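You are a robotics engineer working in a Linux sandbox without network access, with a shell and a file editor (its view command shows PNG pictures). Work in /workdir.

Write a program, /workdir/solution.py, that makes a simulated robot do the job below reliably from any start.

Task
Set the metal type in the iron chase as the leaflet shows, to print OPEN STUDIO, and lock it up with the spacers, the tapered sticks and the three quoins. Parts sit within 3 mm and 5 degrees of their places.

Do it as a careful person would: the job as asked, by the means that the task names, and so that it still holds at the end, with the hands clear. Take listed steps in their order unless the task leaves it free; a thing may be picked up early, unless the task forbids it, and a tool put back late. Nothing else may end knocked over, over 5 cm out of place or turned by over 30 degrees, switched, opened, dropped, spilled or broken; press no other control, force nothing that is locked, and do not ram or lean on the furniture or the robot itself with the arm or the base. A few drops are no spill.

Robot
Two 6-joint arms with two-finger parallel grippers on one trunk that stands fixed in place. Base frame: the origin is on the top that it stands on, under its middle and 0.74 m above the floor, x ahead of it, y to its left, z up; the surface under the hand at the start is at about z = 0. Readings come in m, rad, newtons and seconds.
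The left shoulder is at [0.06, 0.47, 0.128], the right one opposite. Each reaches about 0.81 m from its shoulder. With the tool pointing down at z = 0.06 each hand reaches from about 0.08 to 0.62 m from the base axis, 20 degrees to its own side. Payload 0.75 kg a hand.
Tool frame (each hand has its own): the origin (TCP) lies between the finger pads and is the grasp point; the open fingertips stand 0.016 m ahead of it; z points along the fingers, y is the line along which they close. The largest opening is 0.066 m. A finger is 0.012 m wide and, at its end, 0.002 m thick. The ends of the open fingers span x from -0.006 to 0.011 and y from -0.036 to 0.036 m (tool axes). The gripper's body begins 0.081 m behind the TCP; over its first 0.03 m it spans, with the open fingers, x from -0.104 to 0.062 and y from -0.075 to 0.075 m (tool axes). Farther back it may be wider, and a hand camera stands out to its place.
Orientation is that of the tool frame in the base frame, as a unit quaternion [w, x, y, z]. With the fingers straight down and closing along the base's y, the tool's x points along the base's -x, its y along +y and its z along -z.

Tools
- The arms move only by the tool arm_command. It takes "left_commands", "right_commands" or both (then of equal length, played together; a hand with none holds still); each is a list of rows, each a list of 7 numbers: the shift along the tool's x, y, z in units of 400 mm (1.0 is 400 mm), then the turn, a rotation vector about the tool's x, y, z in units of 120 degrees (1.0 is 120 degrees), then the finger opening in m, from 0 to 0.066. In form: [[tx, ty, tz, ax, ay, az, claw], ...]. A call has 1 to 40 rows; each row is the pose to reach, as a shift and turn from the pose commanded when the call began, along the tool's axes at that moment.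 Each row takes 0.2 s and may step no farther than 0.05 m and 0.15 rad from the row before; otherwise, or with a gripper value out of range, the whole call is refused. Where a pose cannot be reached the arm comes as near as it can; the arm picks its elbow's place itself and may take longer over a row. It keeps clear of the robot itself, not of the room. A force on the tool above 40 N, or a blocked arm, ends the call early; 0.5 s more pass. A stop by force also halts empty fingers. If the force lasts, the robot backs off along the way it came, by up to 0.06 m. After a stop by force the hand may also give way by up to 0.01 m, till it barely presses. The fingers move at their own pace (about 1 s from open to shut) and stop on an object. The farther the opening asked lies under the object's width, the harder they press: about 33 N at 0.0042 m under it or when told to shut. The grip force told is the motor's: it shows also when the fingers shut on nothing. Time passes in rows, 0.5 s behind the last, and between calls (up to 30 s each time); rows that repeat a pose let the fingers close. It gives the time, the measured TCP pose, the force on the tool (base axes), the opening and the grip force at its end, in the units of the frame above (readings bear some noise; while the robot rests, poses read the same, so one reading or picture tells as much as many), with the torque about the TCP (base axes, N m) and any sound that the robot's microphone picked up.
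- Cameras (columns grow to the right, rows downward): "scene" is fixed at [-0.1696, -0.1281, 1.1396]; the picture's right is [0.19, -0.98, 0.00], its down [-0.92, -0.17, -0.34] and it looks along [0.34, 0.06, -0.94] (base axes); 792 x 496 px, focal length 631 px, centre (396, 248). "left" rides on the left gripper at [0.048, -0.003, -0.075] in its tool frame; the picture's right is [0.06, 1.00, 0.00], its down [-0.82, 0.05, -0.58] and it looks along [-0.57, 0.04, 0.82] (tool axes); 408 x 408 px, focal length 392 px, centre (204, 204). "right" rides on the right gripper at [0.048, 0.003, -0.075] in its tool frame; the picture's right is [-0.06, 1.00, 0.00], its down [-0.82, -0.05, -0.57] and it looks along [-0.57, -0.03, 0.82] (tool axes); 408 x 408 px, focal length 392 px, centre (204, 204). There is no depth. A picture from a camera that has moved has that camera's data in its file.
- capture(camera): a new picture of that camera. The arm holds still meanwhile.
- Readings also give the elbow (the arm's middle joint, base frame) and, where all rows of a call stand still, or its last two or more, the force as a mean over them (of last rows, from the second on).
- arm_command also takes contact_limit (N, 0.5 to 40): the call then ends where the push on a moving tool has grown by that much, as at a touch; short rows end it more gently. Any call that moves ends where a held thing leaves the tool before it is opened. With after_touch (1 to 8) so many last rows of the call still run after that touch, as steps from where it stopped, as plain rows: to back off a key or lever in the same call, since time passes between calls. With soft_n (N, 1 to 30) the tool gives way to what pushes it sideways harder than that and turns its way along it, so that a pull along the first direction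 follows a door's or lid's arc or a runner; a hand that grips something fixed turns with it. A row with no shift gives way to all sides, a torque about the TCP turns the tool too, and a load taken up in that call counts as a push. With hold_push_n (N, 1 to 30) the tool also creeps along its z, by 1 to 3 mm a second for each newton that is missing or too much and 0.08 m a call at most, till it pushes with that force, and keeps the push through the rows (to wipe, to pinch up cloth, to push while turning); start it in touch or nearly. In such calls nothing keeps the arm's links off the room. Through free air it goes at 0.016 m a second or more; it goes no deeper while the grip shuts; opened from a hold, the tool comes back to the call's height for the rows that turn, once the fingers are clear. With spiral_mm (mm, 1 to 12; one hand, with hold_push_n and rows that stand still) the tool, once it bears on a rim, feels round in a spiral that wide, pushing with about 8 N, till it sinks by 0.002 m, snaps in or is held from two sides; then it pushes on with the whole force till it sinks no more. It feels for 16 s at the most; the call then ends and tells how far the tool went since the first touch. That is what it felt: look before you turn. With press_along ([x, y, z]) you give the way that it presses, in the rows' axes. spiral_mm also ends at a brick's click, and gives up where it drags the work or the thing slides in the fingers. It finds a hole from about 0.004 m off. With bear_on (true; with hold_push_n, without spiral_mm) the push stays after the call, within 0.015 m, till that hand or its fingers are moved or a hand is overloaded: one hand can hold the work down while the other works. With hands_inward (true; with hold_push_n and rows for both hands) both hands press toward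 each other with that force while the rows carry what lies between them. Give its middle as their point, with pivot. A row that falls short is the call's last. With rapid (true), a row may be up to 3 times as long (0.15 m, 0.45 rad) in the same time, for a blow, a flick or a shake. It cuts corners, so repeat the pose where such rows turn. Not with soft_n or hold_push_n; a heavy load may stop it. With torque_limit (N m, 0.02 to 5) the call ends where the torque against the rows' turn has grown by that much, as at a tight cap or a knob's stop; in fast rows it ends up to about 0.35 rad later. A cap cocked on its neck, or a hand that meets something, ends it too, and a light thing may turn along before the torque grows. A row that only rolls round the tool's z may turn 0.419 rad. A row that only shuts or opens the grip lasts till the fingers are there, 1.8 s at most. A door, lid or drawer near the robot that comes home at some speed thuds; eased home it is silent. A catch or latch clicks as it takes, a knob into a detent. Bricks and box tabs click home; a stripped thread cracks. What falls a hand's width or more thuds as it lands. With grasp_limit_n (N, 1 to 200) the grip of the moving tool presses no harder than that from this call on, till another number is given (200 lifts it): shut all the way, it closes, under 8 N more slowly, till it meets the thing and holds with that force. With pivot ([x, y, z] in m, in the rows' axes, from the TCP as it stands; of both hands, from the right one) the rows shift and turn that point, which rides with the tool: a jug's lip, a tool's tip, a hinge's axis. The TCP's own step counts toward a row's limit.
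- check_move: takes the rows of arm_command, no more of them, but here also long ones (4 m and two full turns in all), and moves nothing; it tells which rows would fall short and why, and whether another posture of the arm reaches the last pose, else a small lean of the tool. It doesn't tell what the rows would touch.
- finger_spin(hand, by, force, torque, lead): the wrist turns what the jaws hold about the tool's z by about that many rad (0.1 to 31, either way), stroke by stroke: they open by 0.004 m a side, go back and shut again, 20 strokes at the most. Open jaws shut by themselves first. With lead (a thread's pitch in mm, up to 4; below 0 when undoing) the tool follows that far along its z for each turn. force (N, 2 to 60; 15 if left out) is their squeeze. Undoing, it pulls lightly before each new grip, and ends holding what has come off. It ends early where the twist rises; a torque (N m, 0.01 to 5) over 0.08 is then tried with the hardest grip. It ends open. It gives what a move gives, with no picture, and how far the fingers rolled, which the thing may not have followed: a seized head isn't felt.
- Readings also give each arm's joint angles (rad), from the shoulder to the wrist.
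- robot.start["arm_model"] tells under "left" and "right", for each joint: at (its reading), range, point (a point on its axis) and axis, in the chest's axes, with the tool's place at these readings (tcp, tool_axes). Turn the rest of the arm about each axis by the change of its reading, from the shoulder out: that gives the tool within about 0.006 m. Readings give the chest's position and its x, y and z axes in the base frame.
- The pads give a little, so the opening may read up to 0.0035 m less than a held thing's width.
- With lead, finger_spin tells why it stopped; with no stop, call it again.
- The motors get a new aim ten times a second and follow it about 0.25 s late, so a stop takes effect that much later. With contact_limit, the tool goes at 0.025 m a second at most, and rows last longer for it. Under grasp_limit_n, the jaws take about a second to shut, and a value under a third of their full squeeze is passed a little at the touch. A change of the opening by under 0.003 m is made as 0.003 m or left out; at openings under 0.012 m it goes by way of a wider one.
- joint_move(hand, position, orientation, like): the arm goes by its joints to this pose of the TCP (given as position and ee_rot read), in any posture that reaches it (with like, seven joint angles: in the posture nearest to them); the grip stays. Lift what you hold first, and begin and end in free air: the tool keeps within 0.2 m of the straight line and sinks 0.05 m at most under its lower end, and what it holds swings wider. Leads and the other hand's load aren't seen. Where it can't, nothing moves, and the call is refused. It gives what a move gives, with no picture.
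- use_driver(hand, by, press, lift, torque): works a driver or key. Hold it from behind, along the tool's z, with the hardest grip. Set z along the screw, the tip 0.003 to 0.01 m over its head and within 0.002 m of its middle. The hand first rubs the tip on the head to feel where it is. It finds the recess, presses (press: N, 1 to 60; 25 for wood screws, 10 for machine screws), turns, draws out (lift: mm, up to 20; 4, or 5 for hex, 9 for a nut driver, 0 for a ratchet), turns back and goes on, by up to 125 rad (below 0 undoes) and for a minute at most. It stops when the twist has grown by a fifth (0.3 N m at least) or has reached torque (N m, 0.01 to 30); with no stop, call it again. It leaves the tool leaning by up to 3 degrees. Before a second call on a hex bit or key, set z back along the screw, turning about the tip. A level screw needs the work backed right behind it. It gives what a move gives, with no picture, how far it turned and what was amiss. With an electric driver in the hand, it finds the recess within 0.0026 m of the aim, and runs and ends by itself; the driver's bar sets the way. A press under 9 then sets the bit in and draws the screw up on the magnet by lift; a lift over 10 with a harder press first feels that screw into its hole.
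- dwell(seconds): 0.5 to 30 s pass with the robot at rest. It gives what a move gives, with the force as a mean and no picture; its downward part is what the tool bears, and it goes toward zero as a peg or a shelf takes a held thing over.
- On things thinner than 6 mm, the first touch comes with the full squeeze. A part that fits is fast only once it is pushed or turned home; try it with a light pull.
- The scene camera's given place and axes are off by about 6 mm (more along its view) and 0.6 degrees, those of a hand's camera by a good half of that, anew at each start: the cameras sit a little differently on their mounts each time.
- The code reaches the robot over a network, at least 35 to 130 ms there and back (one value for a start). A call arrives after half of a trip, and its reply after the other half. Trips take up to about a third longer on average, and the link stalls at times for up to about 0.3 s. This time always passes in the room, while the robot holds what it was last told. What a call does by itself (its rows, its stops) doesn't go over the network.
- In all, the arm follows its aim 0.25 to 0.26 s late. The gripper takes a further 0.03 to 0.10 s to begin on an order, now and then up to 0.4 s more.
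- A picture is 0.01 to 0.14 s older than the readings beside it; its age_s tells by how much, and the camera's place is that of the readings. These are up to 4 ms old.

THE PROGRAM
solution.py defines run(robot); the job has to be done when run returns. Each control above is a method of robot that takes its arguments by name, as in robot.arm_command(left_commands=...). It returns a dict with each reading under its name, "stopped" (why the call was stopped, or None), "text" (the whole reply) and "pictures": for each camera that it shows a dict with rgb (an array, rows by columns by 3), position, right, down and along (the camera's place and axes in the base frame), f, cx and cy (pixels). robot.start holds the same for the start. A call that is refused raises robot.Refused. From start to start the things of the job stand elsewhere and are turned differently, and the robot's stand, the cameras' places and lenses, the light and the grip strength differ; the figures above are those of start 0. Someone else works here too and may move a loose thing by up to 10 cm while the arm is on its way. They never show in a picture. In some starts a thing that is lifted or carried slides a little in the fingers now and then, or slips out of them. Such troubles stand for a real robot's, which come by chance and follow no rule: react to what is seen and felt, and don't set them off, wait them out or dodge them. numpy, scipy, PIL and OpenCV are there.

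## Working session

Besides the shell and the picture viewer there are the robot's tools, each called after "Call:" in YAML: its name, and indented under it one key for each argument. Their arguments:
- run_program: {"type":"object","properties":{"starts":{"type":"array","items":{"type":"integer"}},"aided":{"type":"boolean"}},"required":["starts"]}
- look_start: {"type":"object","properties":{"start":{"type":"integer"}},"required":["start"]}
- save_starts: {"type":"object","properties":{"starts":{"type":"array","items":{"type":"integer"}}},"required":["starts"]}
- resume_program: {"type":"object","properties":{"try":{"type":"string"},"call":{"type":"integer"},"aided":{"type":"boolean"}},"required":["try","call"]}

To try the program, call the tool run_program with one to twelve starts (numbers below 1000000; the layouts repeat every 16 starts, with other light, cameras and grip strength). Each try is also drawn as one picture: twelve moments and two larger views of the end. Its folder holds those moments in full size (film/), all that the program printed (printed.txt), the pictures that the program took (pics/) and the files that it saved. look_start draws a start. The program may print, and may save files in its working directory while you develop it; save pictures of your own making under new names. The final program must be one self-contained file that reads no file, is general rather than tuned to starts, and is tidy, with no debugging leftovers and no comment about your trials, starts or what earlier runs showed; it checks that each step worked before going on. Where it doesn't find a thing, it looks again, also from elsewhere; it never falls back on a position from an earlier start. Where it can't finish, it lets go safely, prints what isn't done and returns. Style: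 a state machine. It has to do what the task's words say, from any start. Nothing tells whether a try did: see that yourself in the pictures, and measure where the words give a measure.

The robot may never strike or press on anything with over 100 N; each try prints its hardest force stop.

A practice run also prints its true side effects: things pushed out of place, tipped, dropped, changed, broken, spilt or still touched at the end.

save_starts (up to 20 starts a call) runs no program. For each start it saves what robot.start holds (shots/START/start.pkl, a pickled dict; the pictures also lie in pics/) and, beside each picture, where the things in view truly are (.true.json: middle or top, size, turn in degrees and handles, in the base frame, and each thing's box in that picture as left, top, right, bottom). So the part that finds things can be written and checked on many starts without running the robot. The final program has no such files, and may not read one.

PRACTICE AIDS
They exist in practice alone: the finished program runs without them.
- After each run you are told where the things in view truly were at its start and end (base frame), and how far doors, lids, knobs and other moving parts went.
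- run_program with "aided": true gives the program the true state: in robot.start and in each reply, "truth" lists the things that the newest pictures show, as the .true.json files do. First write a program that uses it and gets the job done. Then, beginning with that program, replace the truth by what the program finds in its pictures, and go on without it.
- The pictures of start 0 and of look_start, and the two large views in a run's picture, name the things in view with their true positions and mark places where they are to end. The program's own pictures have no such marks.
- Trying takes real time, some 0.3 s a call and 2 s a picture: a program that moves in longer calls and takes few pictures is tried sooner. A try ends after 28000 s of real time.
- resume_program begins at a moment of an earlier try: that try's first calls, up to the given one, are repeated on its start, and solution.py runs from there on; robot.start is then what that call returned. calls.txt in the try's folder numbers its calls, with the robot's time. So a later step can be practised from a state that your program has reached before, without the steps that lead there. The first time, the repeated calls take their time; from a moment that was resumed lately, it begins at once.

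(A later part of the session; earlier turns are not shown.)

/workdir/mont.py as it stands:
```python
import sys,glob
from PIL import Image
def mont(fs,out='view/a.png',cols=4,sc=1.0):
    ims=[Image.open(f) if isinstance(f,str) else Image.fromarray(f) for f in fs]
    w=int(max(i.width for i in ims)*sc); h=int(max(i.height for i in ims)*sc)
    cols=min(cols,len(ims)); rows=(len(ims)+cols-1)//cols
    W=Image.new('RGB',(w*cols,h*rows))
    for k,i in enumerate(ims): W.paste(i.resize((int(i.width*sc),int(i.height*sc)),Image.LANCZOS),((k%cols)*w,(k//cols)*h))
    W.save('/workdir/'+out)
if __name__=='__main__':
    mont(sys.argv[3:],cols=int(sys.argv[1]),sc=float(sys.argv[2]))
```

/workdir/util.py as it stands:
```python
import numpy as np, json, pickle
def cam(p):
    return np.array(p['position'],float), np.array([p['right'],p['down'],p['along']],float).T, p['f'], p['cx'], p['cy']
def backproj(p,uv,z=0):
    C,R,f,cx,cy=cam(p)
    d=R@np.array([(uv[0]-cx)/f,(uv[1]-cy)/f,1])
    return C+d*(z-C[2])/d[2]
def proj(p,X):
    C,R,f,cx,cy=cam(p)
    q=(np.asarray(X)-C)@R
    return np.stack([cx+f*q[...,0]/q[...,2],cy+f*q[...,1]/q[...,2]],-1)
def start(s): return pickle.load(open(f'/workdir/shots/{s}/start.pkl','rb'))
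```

```bash
cd /workdir; python3 -c "import matplotlib; print(matplotlib.__version__)"; cat > t.py <<'EOF'
import pickle,numpy as np
np.set_printoptions(precision=1,suppress=True,linewidth=200,formatter={'float':lambda x:'%5.1f'%x})
D=pickle.load(open('runs/007_start0/fr.pkl','rb'))
for k in list(range(1,22))+list(range(36,42))+list(range(52,68)):
    print(k,'dcmd',(D[k][0]-D[k-1][0])*1000,'dmeas',(D[k][1]-D[k-1][1])*1000,'lag',(D[k][0]-D[k][1])*1000)
from mont import mont
L=pickle.load(open('runs/007_start0/log.pkl','rb'))
mont([l['pic']['rgb'][::-1,::-1] for l in L if l['tag']=='finger'],cols=3,sc=1.3)
EOF
python3 t.py
```

```text
1 dcmd [ -1.1   1.2   0.7   0.6   0.1   1.1] dmeas [ -1.2   1.3  -3.6  -1.0   6.8  -0.5] lag [  2.6  -6.1 -11.8  -6.0  -1.3   6.1]
2 dcmd [ -1.5  -0.3  -1.0   1.2   0.1  -0.6] dmeas [  0.6   0.6  -0.9  -2.2   0.7   1.4] lag [  0.5  -7.1 -12.0  -2.7  -1.9   4.1]
3 dcmd [ -4.2  -9.5  -2.3  13.6   5.7  10.7] dmeas [ -0.3   0.0  -3.6   8.6   4.9  11.1] lag [ -3.4 -16.6 -10.7   2.3  -1.1   3.7]
4 dcmd [ -5.4  -3.8  -0.3  -0.8   0.4   0.4] dmeas [ -5.3  -0.3  -1.2   0.2   1.7   0.5] lag [ -3.5 -20.1  -9.8   1.3  -2.4   3.7]
5 dcmd [  4.2  -2.2  -0.8   4.1   1.3   1.3] dmeas [ -1.0   0.9  -1.8   1.7   0.1   7.0] lag [  1.7 -23.2  -8.8   3.7  -1.2  -1.9]
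6 dcmd [  2.8  -5.1   2.4   2.5 -39.5 -35.6] dmeas [  1.3  -0.9   0.3   2.9 -35.6 -32.4] lag [  3.2 -27.4  -6.7   3.2  -5.1  -5.1]
7 dcmd [ -0.1  -1.9  -0.2   0.2   0.1  -1.0] dmeas [  0.0   0.3  -0.8   0.2   0.7  -2.8] lag [  3.0 -29.6  -6.1   3.2  -5.7  -3.2]
8 dcmd [  1.2   1.8   0.6  -1.6   1.5  -1.0] dmeas [  0.4  -0.5   0.3   2.1  -0.3  -0.4] lag [  3.8 -27.3  -5.7  -0.5  -3.9  -3.9]
9 dcmd [  0.0   0.0   0.0   0.0   0.0   0.0] dmeas [  0.9  -0.7   0.2  -2.8  -0.8   0.5] lag [  2.9 -26.6  -5.9   2.3  -3.1  -4.4]
10 dcmd [  7.3   4.7   5.5  -0.5  -1.9   9.4] dmeas [  7.5  -1.7   2.9  -0.5  -1.7   0.4] lag [  2.8 -20.2  -3.3   2.3  -3.3   4.6]
11 dcmd [  0.1   0.5  -2.0  -2.2   0.4  -0.9] dmeas [  0.2  -0.1   0.4  -0.0  -0.4   0.1] lag [  2.7 -19.6  -5.7   0.1  -2.5   3.5]
12 dcmd [  0.5   1.5  -3.3   0.5   2.4  -0.6] dmeas [  0.2  -0.2   0.3  -0.0  -0.1   0.2] lag [  3.0 -18.0  -9.3   0.7   0.1   2.8]
13 dcmd [-10.7  12.5  -0.0  15.4  10.7 -21.8] dmeas [ -4.1   1.8  -1.0  12.8   9.7 -15.5] lag [ -3.7  -7.2  -8.3   3.3   1.1  -3.6]
14 dcmd [ -0.2  -0.9   1.6   0.4  -3.3  -2.4] dmeas [ -0.3  -0.0   0.4   0.1  -0.3  -0.3] lag [ -3.6  -8.1  -7.2   3.6  -1.8  -5.6]
15 dcmd [  1.8   1.4  -1.3  -0.0   0.9   0.9] dmeas [  0.0   0.1   0.2   0.0  -0.3  -0.0] lag [ -1.8  -6.9  -8.6   3.6  -0.6  -4.7]
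16 dcmd [  8.6  -4.4  -3.1 -17.7  23.4 -13.9] dmeas [  4.6  -0.1  -0.1 -15.2  16.7 -14.6] lag [  2.1 -11.2 -11.6   1.0   6.1  -4.0]
17 dcmd [ -0.3   0.1  -2.9   0.7  -1.3   1.7] dmeas [  0.2  -0.6  -1.0  -1.5   4.1  -1.9] lag [  1.6 -10.6 -13.4   3.2   0.7  -0.4]
18 dcmd [ -0.3   1.3   2.4   0.8  -1.8  -3.0] dmeas [ -0.5   2.3  -3.7   1.6  -0.9  -1.0] lag [  1.9 -11.5  -7.3   2.4  -0.1  -2.4]
19 dcmd [  0.0   0.0   0.0   0.0   0.0   0.0] dmeas [  0.3  -0.1   1.9   0.0  -1.8   0.1] lag [  1.6 -11.4  -9.2   2.3   1.7  -2.5]
20 dcmd [  5.8  -4.3  -4.3   4.6 -15.7  63.4] dmeas [  2.9  -0.8  -3.7   4.7  -6.4  57.8] lag [  4.5 -15.0  -9.8   2.2  -7.5   3.1]
21 dcmd [  0.1   0.0  -1.4   0.9  -2.1   1.3] dmeas [  1.0   0.2  -0.0   1.1 -11.1   2.9] lag [  3.6 -15.2 -11.2   2.0   1.5   1.5]
36 dcmd [ -0.0  -4.6  25.1  -9.9 -30.5  27.5] dmeas [  0.1   0.2  15.3  -6.6 -30.0  25.4] lag [  1.3 -23.0  -0.6   1.3  -4.7   2.4]
37 dcmd [ -1.3  -0.0  -2.5   3.7  -1.9  -0.6] dmeas [  0.2   0.1   2.3   6.0  -6.0  -1.2] lag [ -0.2 -23.2  -5.5  -0.9  -0.7   3.0]
38 dcmd [  1.0  -1.3  -0.5  -1.1  -0.3  -2.3] dmeas [  0.0  -0.1  -0.2  -0.0   0.3   0.0] lag [  0.8 -24.4  -5.8  -2.0  -1.2   0.6]
39 dcmd [  0.0   0.0   0.0   0.0   0.0   0.0] dmeas [  0.1  -1.4  -0.4  -0.1   1.8   0.3] lag [  0.7 -23.0  -5.4  -1.9  -3.0   0.3]
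40 dcmd [ -5.6   8.2 -14.3 -32.1  13.8  10.5] dmeas [ -1.6   0.7  -1.5 -31.1   4.2  10.2] lag [ -3.2 -15.5 -18.2  -2.9   6.6   0.6]
41 dcmd [ -0.6  -0.3  -1.3  -1.1  -2.5   1.0] dmeas [ -1.3  -0.3  -5.9   1.7   3.8  -2.9] lag [ -2.6 -15.5 -13.7  -5.6   0.3   4.5]
52 dcmd [ -0.6   1.0  -1.8   0.9   0.4  -1.3] dmeas [  0.3   0.2  -1.1  -0.0   0.8   0.4] lag [ -4.6 -12.4 -15.1   6.0  -0.1  -9.3]
53 dcmd [ -5.8  -5.4  18.0 -33.6  10.5  32.5] dmeas [ -6.2  -1.3   0.9 -22.7   9.0  20.4] lag [ -4.1 -16.5   2.0  -4.9   1.4   2.8]
54 dcmd [  0.3   0.5  -1.6   1.3   3.6  -0.6] dmeas [ -0.6  -0.7   1.1  -0.0  -0.4  -2.6] lag [ -3.3 -15.4  -0.7  -3.6   5.4   4.8]
55 dcmd [ -1.2  -0.3  -1.0  -1.4   0.3  -0.6] dmeas [ -0.0  -0.5   0.5  -0.0  -0.0  -0.0] lag [ -4.4 -15.2  -2.1  -5.0   5.7   4.2]
56 dcmd [ 17.9   1.6  12.1  -0.7 -10.5  14.3] dmeas [  9.5   0.2   7.0  -3.7   0.9  15.5] lag [  3.9 -13.9   3.0  -2.0  -5.8   3.0]
57 dcmd [ -1.3  -1.6  -0.7  -0.2  -2.8  -0.1] dmeas [ -0.0  -1.2   1.6   1.9  -4.6  -1.1] lag [  2.7 -14.3   0.7  -4.1  -4.0   4.1]
58 dcmd [ -3.3   2.8  -0.2  -1.3  -1.8  -0.8] dmeas [ -0.8  -0.2   0.2  -0.0   0.0  -2.8] lag [  0.2 -11.3   0.4  -5.4  -5.8   6.1]
59 dcmd [  0.0   0.0   0.0   0.0   0.0   0.0] dmeas [ -0.3  -0.7   1.5   0.0  -0.8  -0.4] lag [  0.6 -10.6  -1.2  -5.4  -5.0   6.5]
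60 dcmd [ -5.4  -9.5  -9.1 -15.6   1.3  -9.1] dmeas [ -1.6  -3.1  -1.3 -20.2   0.9  -0.4] lag [ -3.2 -17.0  -8.9  -0.7  -4.6  -2.2]
61 dcmd [  2.3   0.0   0.9  -2.7   1.3  -0.1] dmeas [ -0.9  -1.1   0.3  -1.6  -0.7  -2.0] lag [ -0.0 -15.9  -8.2  -1.8  -2.6  -0.3]
62 dcmd [  1.0   3.2  -4.6   0.5  -2.2   1.2] dmeas [  1.0   1.0  -3.8  -1.6   1.4   1.9] lag [ -0.1 -13.7  -9.0   0.3  -6.2  -1.0]
63 dcmd [ -9.8   1.2  12.6  14.2   9.9 -35.8] dmeas [ -7.8  -1.9   2.0  11.4   4.7 -36.1] lag [ -2.0 -10.6   1.6   3.1  -1.0  -0.7]
64 dcmd [ -1.1   1.8  -0.0  -3.4   1.7   0.8] dmeas [ -4.5   0.2   2.3   3.1   0.6  -6.2] lag [  1.4  -9.1  -0.7  -3.3   0.1   6.4]
65 dcmd [  1.7  -0.7   1.7  -2.1   1.1  -1.0] dmeas [  2.7  -0.4   0.8  -8.5   0.5   9.4] lag [  0.4  -9.3   0.2   3.0   0.7  -4.0]
66 dcmd [ 11.3  10.9  -9.2  -4.5  -3.4  39.8] dmeas [  6.0  -0.5   0.1   2.0  -1.0  28.9] lag [  5.7   2.1  -9.1  -3.5  -1.7   7.0]
67 dcmd [  1.4  -2.4   0.9   1.5   4.2  -3.4] dmeas [  0.3  -0.2   0.2   0.0  -0.0   0.3] lag [  6.9  -0.1  -8.4  -2.0   2.5   3.4]Traceback (most recent call last):
  File "<string>", line 1, in <module>
    import matplotlib; print(matplotlib.__version__)
    ^^^^^^^^^^^^^^^^^
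ModuleNotFoundError: No module named 'matplotlib'
```

View /workdir/view/a.png

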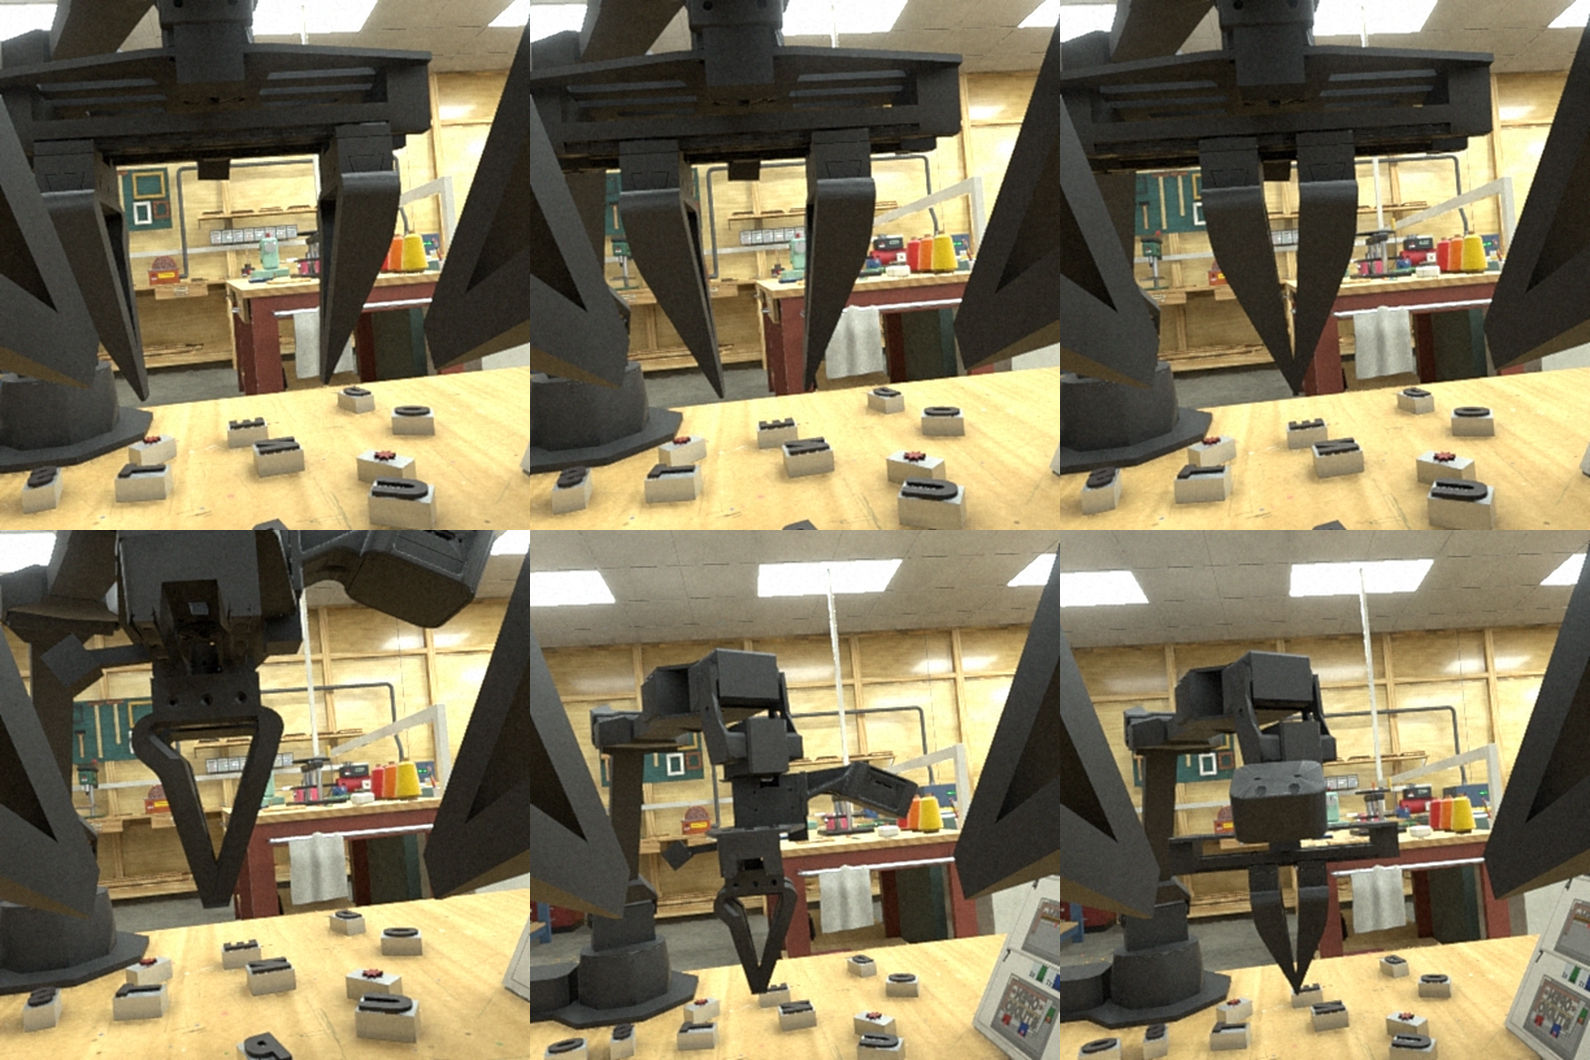

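```bash
cd /workdir
cat > t.py <<'EOF'
import pickle,numpy as np
np.set_printoptions(precision=1,suppress=True,linewidth=200,formatter={'float':lambda x:'%4.0f'%x})
D=pickle.load(open('runs/007_start0/fr.pkl','rb'))
for k in list(range(1,22))+list(range(52,68)):
    print(k,'dcmd',(D[k][0]-D[k-1][0])*1000,'dq',(D[k][2]-D[k-1][2])*1000,'lag',(D[k][0]-D[k][2])*1000,'ik-q',(D[k][1]-D[k][2])*1000)
lag=np.array([d[0]-d[2] for d in D])*1000
for a in (lag[:50],lag[50:]): print(np.percentile(a,[3,50,97],axis=0))
print(np.std([d[1]-d[2] for d in D],0)*10000)
EOF
python3 t.py
```

```text
1 dcmd [  -1    1    1    1    0    1] dq [   0    0    0   -3    3    2] lag [   2   -6  -12   -3    0    5] ik-q [  -1   -0   -0    3    2   -1]
2 dcmd [  -1   -0   -1    1    0   -1] dq [   0    1    0    0    0    0] lag [   0   -8  -13   -2    0    5] ik-q [  -0   -1   -1    1    2    1]
3 dcmd [  -4   -9   -2   14    6   11] dq [   0    0   -5    9    7   10] lag [  -4  -17  -10    3   -1    5] ik-q [  -0   -1    0    0    0    2]
4 dcmd [  -5   -4   -0   -1    0    0] dq [  -7    0   -2    0    4    2] lag [  -2  -21   -9    2   -5    4] ik-q [   1   -1    1    0   -2    0]
5 dcmd [   4   -2   -1    4    1    1] dq [   0    0   -1    0   -2    7] lag [   2  -23   -9    6   -1   -2] ik-q [   0    0    0    2   -0    0]
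6 dcmd [   3   -5    2    3  -40  -36] dq [   0    0    1    7  -36  -35] lag [   5  -28   -7    1   -5   -2] ik-q [   2   -1   -0   -2    0    3]
7 dcmd [  -0   -2   -0    0    0   -1] dq [   2    0    0   -2    0    0] lag [   3  -30   -7    3   -5   -3] ik-q [  -0   -1   -1    0    1   -0]
8 dcmd [   1    2    1   -2    1   -1] dq [   0   -1    0    0    0    0] lag [   4  -27   -7    2   -3   -4] ik-q [   0   -0   -1    2    1   -1]
9 dcmd [   0    0    0    0    0    0] dq [   2    0    0    0    0    0] lag [   2  -27   -7    2   -3   -4] ik-q [  -1   -1   -1   -0   -0   -0]
10 dcmd [   7    5    6   -0   -2    9] dq [   7    0    2    0   -2    0] lag [   2  -23   -3    1   -3    5] ik-q [  -1   -2    0   -1    0    0]
11 dcmd [   0    1   -2   -2    0   -1] dq [   0   -2    0    0    0    0] lag [   2  -20   -5   -1   -3    4] ik-q [  -0   -0    1   -1   -0    1]
12 dcmd [   0    2   -3    1    2   -1] dq [   0    0    0    0    0    0] lag [   3  -19   -8   -0   -0    4] ik-q [  -0   -1    1   -1   -0    1]
13 dcmd [ -11   13   -0   15   11  -22] dq [  -4    2    0   10    8  -16] lag [  -4   -8   -8    5    2   -2] ik-q [  -0   -1   -0    2    1    1]
14 dcmd [  -0   -1    2    0   -3   -2] dq [   0    0    0    0    0    0] lag [  -4   -9   -7    5   -1   -5] ik-q [  -1   -1    0    2    1    1]
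15 dcmd [   2    1   -1   -0    1    1] dq [   0    0    0    0    0    0] lag [  -2   -8   -8    5    0   -4] ik-q [  -1   -1    0    2    1    1]
16 dcmd [   9   -4   -3  -18   23  -14] dq [   4    0    0  -14   18  -14] lag [   2  -12  -11    2    5   -4] ik-q [   0   -1    0    1   -1    0]
17 dcmd [  -0    0   -3    1   -1    2] dq [   0    0   -2   -1    5   -3] lag [   2  -12  -12    3   -1    1] ik-q [   0   -1    1    0   -1    1]
18 dcmd [  -0    1    2    1   -2   -3] dq [   0    0    0    0   -5    0] lag [   2  -11  -10    4    2   -2] ik-q [  -0    1   -2    2    3    0]
19 dcmd [   0    0    0    0    0    0] dq [   0    0    0    0    0    0] lag [   2  -11  -10    4    2   -2] ik-q [   0    1   -1    2    1    0]
20 dcmd [   6   -4   -4    5  -16   63] dq [   2    1   -5    7   -5   57] lag [   5  -16   -9    2   -8    4] ik-q [   1   -1    1   -0   -1    1]
21 dcmd [   0    0   -1    1   -2    1] dq [   1    0    0    0  -13    4] lag [   4  -16  -10    3    3    2] ik-q [   1   -1    1    1    1    0]
52 dcmd [  -1    1   -2    1    0   -1] dq [   0    0    0    0    0    0] lag [  -4  -13  -15    5    1   -8] ik-q [   1   -0   -0   -1    1    1]
53 dcmd [  -6   -5   18  -34   11   32] dq [  -7   -1    2  -21    7   17] lag [  -2  -17    1   -8    4    8] ik-q [   2   -0   -1   -3    3    5]
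54 dcmd [   0    1   -2    1    4   -1] dq [   0    0    2   -2    0    0] lag [  -2  -16   -3   -5    8    7] ik-q [   1   -1   -2   -1    2    2]
55 dcmd [  -1   -0   -1   -1    0   -1] dq [   0    0    0    0    2    0] lag [  -3  -17   -4   -6    6    6] ik-q [   1   -1   -2   -1    0    2]
56 dcmd [  18    2   12   -1  -11   14] dq [  11    0    7   -5    0   18] lag [   4  -15    1   -2   -4    3] ik-q [  -0   -1   -2    0    1   -0]
57 dcmd [  -1   -2   -1   -0   -3   -0] dq [   0    0    0    1   -3   -2] lag [   2  -17    0   -3   -4    5] ik-q [  -0   -2   -0    1   -0    0]
58 dcmd [  -3    3   -0   -1   -2   -1] dq [  -2   -2    0    0    0   -4] lag [   1  -12    0   -4   -6    8] ik-q [   1   -1   -0    1   -0    2]
59 dcmd [   0    0    0    0    0    0] dq [   0    0    1    0   -2    0] lag [   1  -12   -1   -4   -4    8] ik-q [   0   -1    0    1    1    1]
60 dcmd [  -5  -10   -9  -16    1   -9] dq [  -2   -5    0  -17    0   -1] lag [  -2  -16  -10   -3   -3   -0] ik-q [   1    1   -1   -2    2    2]
61 dcmd [   2    0    1   -3    1   -0] dq [   0    0    0   -3    0    0] lag [  -0  -16   -9   -2   -1   -0] ik-q [  -0   -0   -1   -1    1   -0]
62 dcmd [   1    3   -5    1   -2    1] dq [   0    0   -1    0    0    0] lag [   1  -13  -12   -2   -4    1] ik-q [   1    1   -3   -2    3    2]
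63 dcmd [ -10    1   13   14   10  -36] dq [  -8    0    0   12    7  -39] lag [  -1  -12    0    0   -1    4] ik-q [   1   -1   -1   -3    0    5]
64 dcmd [  -1    2   -0   -3    2    1] dq [  -4    0    1    0    0   -3] lag [   2  -10   -1   -3    1    8] ik-q [   1   -1   -0    0    1    1]
65 dcmd [   2   -1    2   -2    1   -1] dq [   2    0    0   -6    0    9] lag [   2  -11    1    1    2   -2] ik-q [   1   -2    1   -2    1    2]
66 dcmd [  11   11   -9   -4   -3   40] dq [   9    0    2    0    0   31] lag [   4   -0  -10   -4   -1    7] ik-q [  -2   -2   -1   -0    0   -0]
67 dcmd [   1   -2    1    1    4   -3] dq [   0    0    0    0    0    0] lag [   5   -2   -9   -2    3    3] ik-q [  -2   -2   -1   -0    0   -0]
[[  -4  -28  -16   -3   -7   -5]
 [   0  -17   -9    1   -0    1]
 [   5   -8   -3    7    6    5]]
[[  -6  -17  -15   -5   -5   -7]
 [  -1   -7   -6   -0    0    1]
 [   4    0    1    4    7    8]]
[   8    7   11   13   11   12]
```

```bash
cd /workdir; cat > t.py <<'EOF'
import json,numpy as np,cv2
from util import *
P=[]
for s in range(16):
    for t in json.load(open(f'shots/{s}/pics/000_scene.true.json'))['things']:
        if 'chase' not in t['name']: P.append(t['centre'][:2])
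P=np.array(P); print(P.min(0),P.max(0))
print('dist to own shoulder',np.sort(np.hypot(P[:,0]-.06,abs(P[:,1])-.47))[[0,1,2,3,4,-5,-4,-3,-2,-1]].round(3),'to post',np.sort(np.hypot(*P.T))[:6].round(3))
# top-down scene views
ims=[]
for s in (0,2,3,5,7,8,10,12):
    p=start(s)['pictures']['scene']; C,R,f,cx,cy=cam(p); res=0.004
    W=np.array([[0,-res,0.9],[-res,0,0.8],[0,0,1]])
    H=np.array([[f,0,cx-.5],[0,f,cy-.5],[0,0,1]])@R.T@np.array([[1,0,-C[0]],[0,1,-C[1]],[0,0,-C[2]]])@W
    im=cv2.warpPerspective(p['rgb'],H,(450,280),flags=cv2.WARP_INVERSE_MAP|cv2.INTER_LINEAR)
    for y in (0.6,0,-0.6): cv2.line(im,(int((0.8-y)/res),0),(int((0.8-y)/res),280),(255,0,0),1)
    for x in (0,0.5): cv2.line(im,(0,int((0.9-x)/res)),(450,int((0.9-x)/res)),(255,0,0),1)
    if s==0:
        for q in P: cv2.circle(im,(int((0.8-q[1])/res),int((0.9-q[0])/res)),1,(0,0,255),-1)
    ims.append(im)
from mont import mont
mont(ims,cols=3,sc=1.2)
EOF
python3 t.py
```

```text
[ 0.012 -0.496] [0.589 0.479]
dist to own shoulder [0.134 0.137 0.141 0.152 0.156 0.561 0.564 0.569 0.571 0.587] to post [0.09  0.093 0.1   0.105 0.105 0.105]
```

View /workdir/view/a.png

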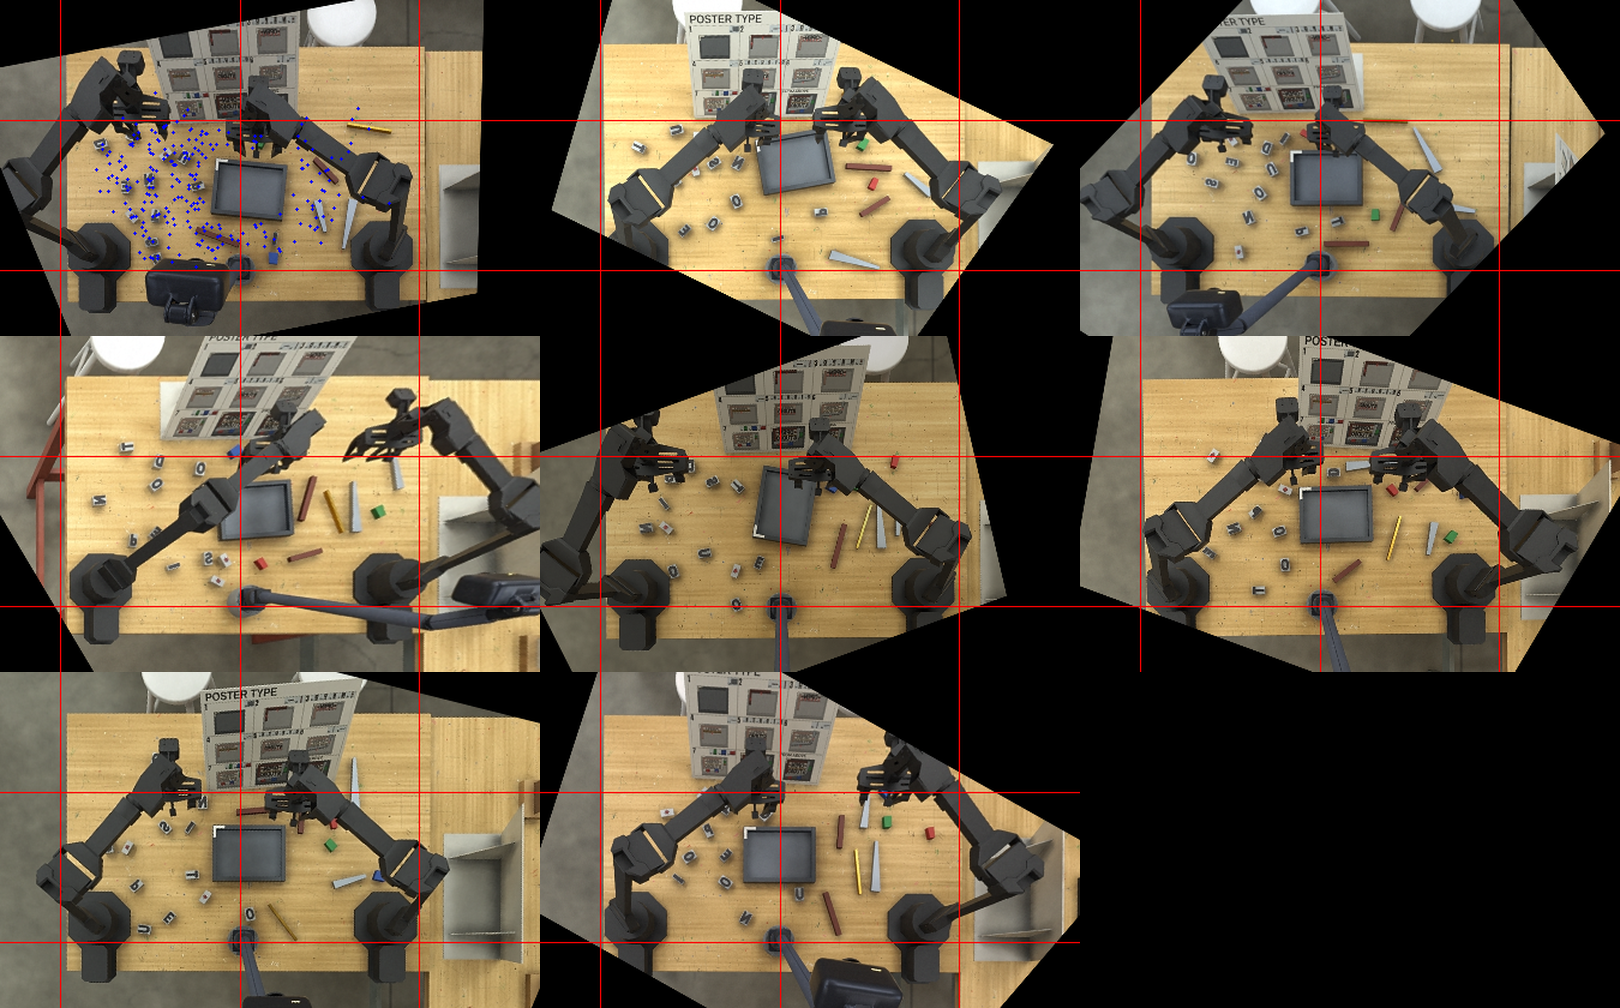

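```bash
mkdir -p /workdir/src && cd /workdir
cat > src/10_base.py <<'EOF'
"""Sets the type for OPEN STUDIO in the iron chase and locks it up with sticks and quoins.

The job is a state machine (class Job). The arms first survey the table and calibrate themselves
on its grain. Each part is then found, picked, put down beside its place, pushed home and
measured, in the order of the leaflet. Lengths are in metres and angles in radians.
"""

import itertools
from dataclasses import dataclass, field

import cv2
import numpy as np
from scipy.optimize import least_squares
from scipy.spatial.transform import Rotation

MM = 0.001
DEG = np.pi / 180


class Trouble(Exception):
    """A step could not be done as it was planned."""


# ---------------------------------------------------------------------------------------------
# Poses: 4 x 4 matrices, single or stacked
# ---------------------------------------------------------------------------------------------

def turn(axis, angle):
    """The pose that turns about the x (0), y (1) or z (2) axis."""
    angle = np.asarray(angle, float)
    pose = np.zeros(angle.shape + (4, 4))
    a, b = (axis + 1) % 3, (axis + 2) % 3
    pose[..., axis, axis] = pose[..., 3, 3] = 1
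    pose[..., a, a] = pose[..., b, b] = np.cos(angle)
    pose[..., b, a] = np.sin(angle)
    pose[..., a, b] = -np.sin(angle)
    return pose


def shift(x=0.0, y=0.0, z=0.0):
    x, y, z = np.broadcast_arrays(x, y, z)
    pose = turn(2, np.zeros(x.shape))
    pose[..., :3, 3] = np.stack([x, y, z], -1)
    return pose


def level(x, y, yaw, z=0.0):
    return shift(x, y, z) @ turn(2, yaw)


def screw(twist):
    """The pose given by a shift (first three numbers) and a rotation vector (last three)."""
    twist = np.asarray(twist, float)
    pose = shift(twist[..., 0], twist[..., 1], twist[..., 2])
    pose[..., :3, :3] = Rotation.from_rotvec(twist[..., 3:]).as_matrix()
    return pose


def unscrew(pose):
    return np.concatenate([pose[..., :3, 3], Rotation.from_matrix(pose[..., :3, :3]).as_rotvec()], -1)


def inverse(pose):
    back = np.zeros_like(pose)
    back[..., :3, :3] = np.swapaxes(pose[..., :3, :3], -1, -2)
    back[..., :3, 3] = -np.einsum('...ij,...j->...i', back[..., :3, :3], pose[..., :3, 3])
    back[..., 3, 3] = 1
    return back


def carry(pose, points):
    """Points (n x 3) moved by a pose, or by each of a stack of poses."""
    return points @ np.swapaxes(pose[..., :3, :3], -1, -2) + pose[..., None, :3, 3]


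def yaw_of(pose):
    return np.arctan2(pose[..., 1, 0], pose[..., 0, 0])


def wrap(angle):
    return (angle + np.pi) % (2 * np.pi) - np.pi


def norm(vectors):
    return np.linalg.norm(vectors, axis=-1)


def grid(*axes):
    """Every combination of the given values, one to a row."""
    return np.stack(np.meshgrid(*axes, indexing='ij'), -1).reshape(-1, len(axes))


def span(reach, step):
    """Values from -reach to reach."""
    count = int(round(reach / step))
    return np.arange(-count, count + 1) * step


DOWN = turn(1, np.pi)


def tool_pose(x, y, z, yaw, pitch=0.0, roll=0.0):
    """A tool that points down, turned by yaw and leaning by pitch and roll."""
    return level(x, y, yaw, z) @ turn(1, pitch) @ turn(0, roll) @ DOWN


EOF
cat > src/20_kin.py <<'EOF'
# ---------------------------------------------------------------------------------------------
# Kinematics. Joints: waist, shoulder, elbow, forearm roll, wrist pitch, wrist roll
# ---------------------------------------------------------------------------------------------

UPPER_ARM, UPPER_ARM_BEND, FOREARM, WRIST_TO_TCP = 0.30585, 0.19595, 0.3, 0.1998
JOINT_LOW = np.array([-2.4, -1.2, 0.42, -1.3, 0.3, -2.86])
JOINT_HIGH = np.array([2.4, 1.15, 2.9, 1.3, 2.08, 2.86])


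class Kinematics:
    """One arm's geometry, and what has been learnt of how its readings are off."""

    # Joint offsets (6), shift and turn of the foot (6), shift and turn of the camera (6).
    SPREAD = np.r_[np.array([2, 1.5, 1.5, 5, 3, 5]) * DEG, [2 * MM] * 3, 0.4 * DEG, 0.4 * DEG, 1e-6,
                   [4 * MM] * 3, [0.4 * DEG] * 3]

    def __init__(self, shoulder, mount):
        self.shoulder = np.asarray(shoulder, float)
        self.given_mount = mount
        self.adopt(np.zeros(len(self.SPREAD)))

    def adopt(self, errors):
        self.errors = errors
        self.offsets = errors[:6]
        self.foot = shift(*self.shoulder) @ screw(errors[6:12]) @ shift(*-self.shoulder)
        self.mount = shift(*errors[12:15]) @ self.given_mount @ screw(np.r_[0, 0, 0, errors[15:18]])

    def read_pose(self, joints):
        """The tool's pose as the robot reckons it from these joints."""
        q = np.moveaxis(joints, -1, 0)
        return (shift(*self.shoulder) @ turn(2, q[0]) @ turn(1, q[1] + UPPER_ARM_BEND) @ shift(z=UPPER_ARM)
                @ turn(1, q[2] - UPPER_ARM_BEND) @ shift(z=FOREARM)
                @ turn(2, q[3]) @ turn(1, q[4]) @ turn(2, q[5]) @ shift(z=WRIST_TO_TCP))

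    def read_joints(self, pose):
        """The inverse of read_pose; NaN where the pose is out of reach."""
        wrist = pose[..., :3, 3] - WRIST_TO_TCP * pose[..., :3, 2] - self.shoulder
        out, reach = norm(wrist[..., :2]), norm(wrist)
        with np.errstate(invalid='ignore'):
            bend = np.arccos((reach ** 2 - UPPER_ARM ** 2 - FOREARM ** 2) / (2 * UPPER_ARM * FOREARM))
        waist = np.arctan2(wrist[..., 1], wrist[..., 0])
        lean = np.arctan2(out, wrist[..., 2]) - np.arctan2(FOREARM * np.sin(bend), UPPER_ARM + FOREARM * np.cos(bend))
        rest = turn(1, -lean - bend) @ turn(2, -waist) @ pose
        return np.stack([waist, lean - UPPER_ARM_BEND, bend + UPPER_ARM_BEND,
                         np.arctan2(rest[..., 1, 2], rest[..., 0, 2]),
                         np.arccos(np.clip(rest[..., 2, 2], -1, 1)),
                         np.arctan2(rest[..., 2, 1], -rest[..., 2, 0])], -1)

    def pose(self, joints):
        """Where the tool truly is at these joint readings."""
        return self.foot @ self.read_pose(joints + self.offsets)

    def joints(self, pose):
        """The joint readings at which the tool is truly at this pose."""
        return self.read_joints(inverse(self.foot) @ pose) - self.offsets

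    def reaches(self, pose):
        joints = self.joints(pose)
        both = np.stack([joints, joints + self.offsets])
        return np.all((both > JOINT_LOW) & (both < JOINT_HIGH), axis=(0, -1))

    def polar(self, pose):
        """Bearing, radius, height, yaw against the bearing, pitch and roll of a tool pose."""
        away = pose[:2, 3] - self.shoulder[:2]
        bearing = np.arctan2(away[1], away[0])
        yaw, pitch, roll = Rotation.from_matrix((pose @ DOWN)[:3, :3]).as_euler('ZYX')
        return np.array([bearing, norm(away), pose[2, 3], wrap(yaw - bearing), pitch, roll])

    def from_polar(self, polar):
        bearing, radius, z, yaw, pitch, roll = np.moveaxis(polar, -1, 0)
        return tool_pose(self.shoulder[0] + radius * np.cos(bearing), self.shoulder[1] + radius * np.sin(bearing),
                         z, bearing + yaw, pitch, roll)


EOF
cat > build.sh <<'EOF'
#!/bin/bash
# usage: build.sh [dev files...]
cd /workdir; cat src/*.py > lib.py; cat lib.py "$@" > solution.py; python3 -m py_compile solution.py; wc -l solution.py
EOF
chmod +x build.sh; cat src/*.py > lib.py; cat > t.py <<'EOF'
from lib import *
import util
np.set_printoptions(precision=3,suppress=True)
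for s in (0,4):
  st=util.start(s)
  for h,sg in (('left',np.array([-1,1,1,-1,1,-1])),('right',1)):
    m=st['arm_model'][h]; K=Kinematics(np.add(m['point'][1],[0,0,0.128]),np.eye(4)); q=np.array(m['at'])[[0,1,3,4,5,6]]*sg
    T=K.read_pose(q); print((T[:3,3]-[0,0,.128]-m['tcp'])*1000,np.abs(T[:3,:3]-np.array(m['tool_axes']).T).max(),np.abs(K.read_joints(T)-q).max(),K.polar(T),np.abs(K.from_polar(K.polar(T))-T).max(),q[5])
EOF
python3 t.py
```

```text
[-0.152 -0.056 -0.071] 0.0008047037440438764 4.440892098500626e-16 [-0.864  0.365  0.295  0.861  0.009  0.011] 5.0133508455729725e-16 -0.8608
[-0.048 -0.031 -0.104] 0.0008742888555834227 6.661338147750939e-16 [ 1.063  0.449  0.249 -1.059  0.009 -0.014] 2.931682674400804e-16 1.05854
[-0.048  0.016 -0.061] 0.0009490715728325255 2.220446049250313e-16 [-0.921  0.454  0.212  0.915  0.009  0.013] 4.909267437014364e-16 -0.9149
[-0.095 -0.041 -0.129] 0.0009038278708156881 6.661338147750939e-16 [ 0.894  0.417  0.213 -0.89   0.009 -0.011] 2.5847379792054426e-16 0.89029
```

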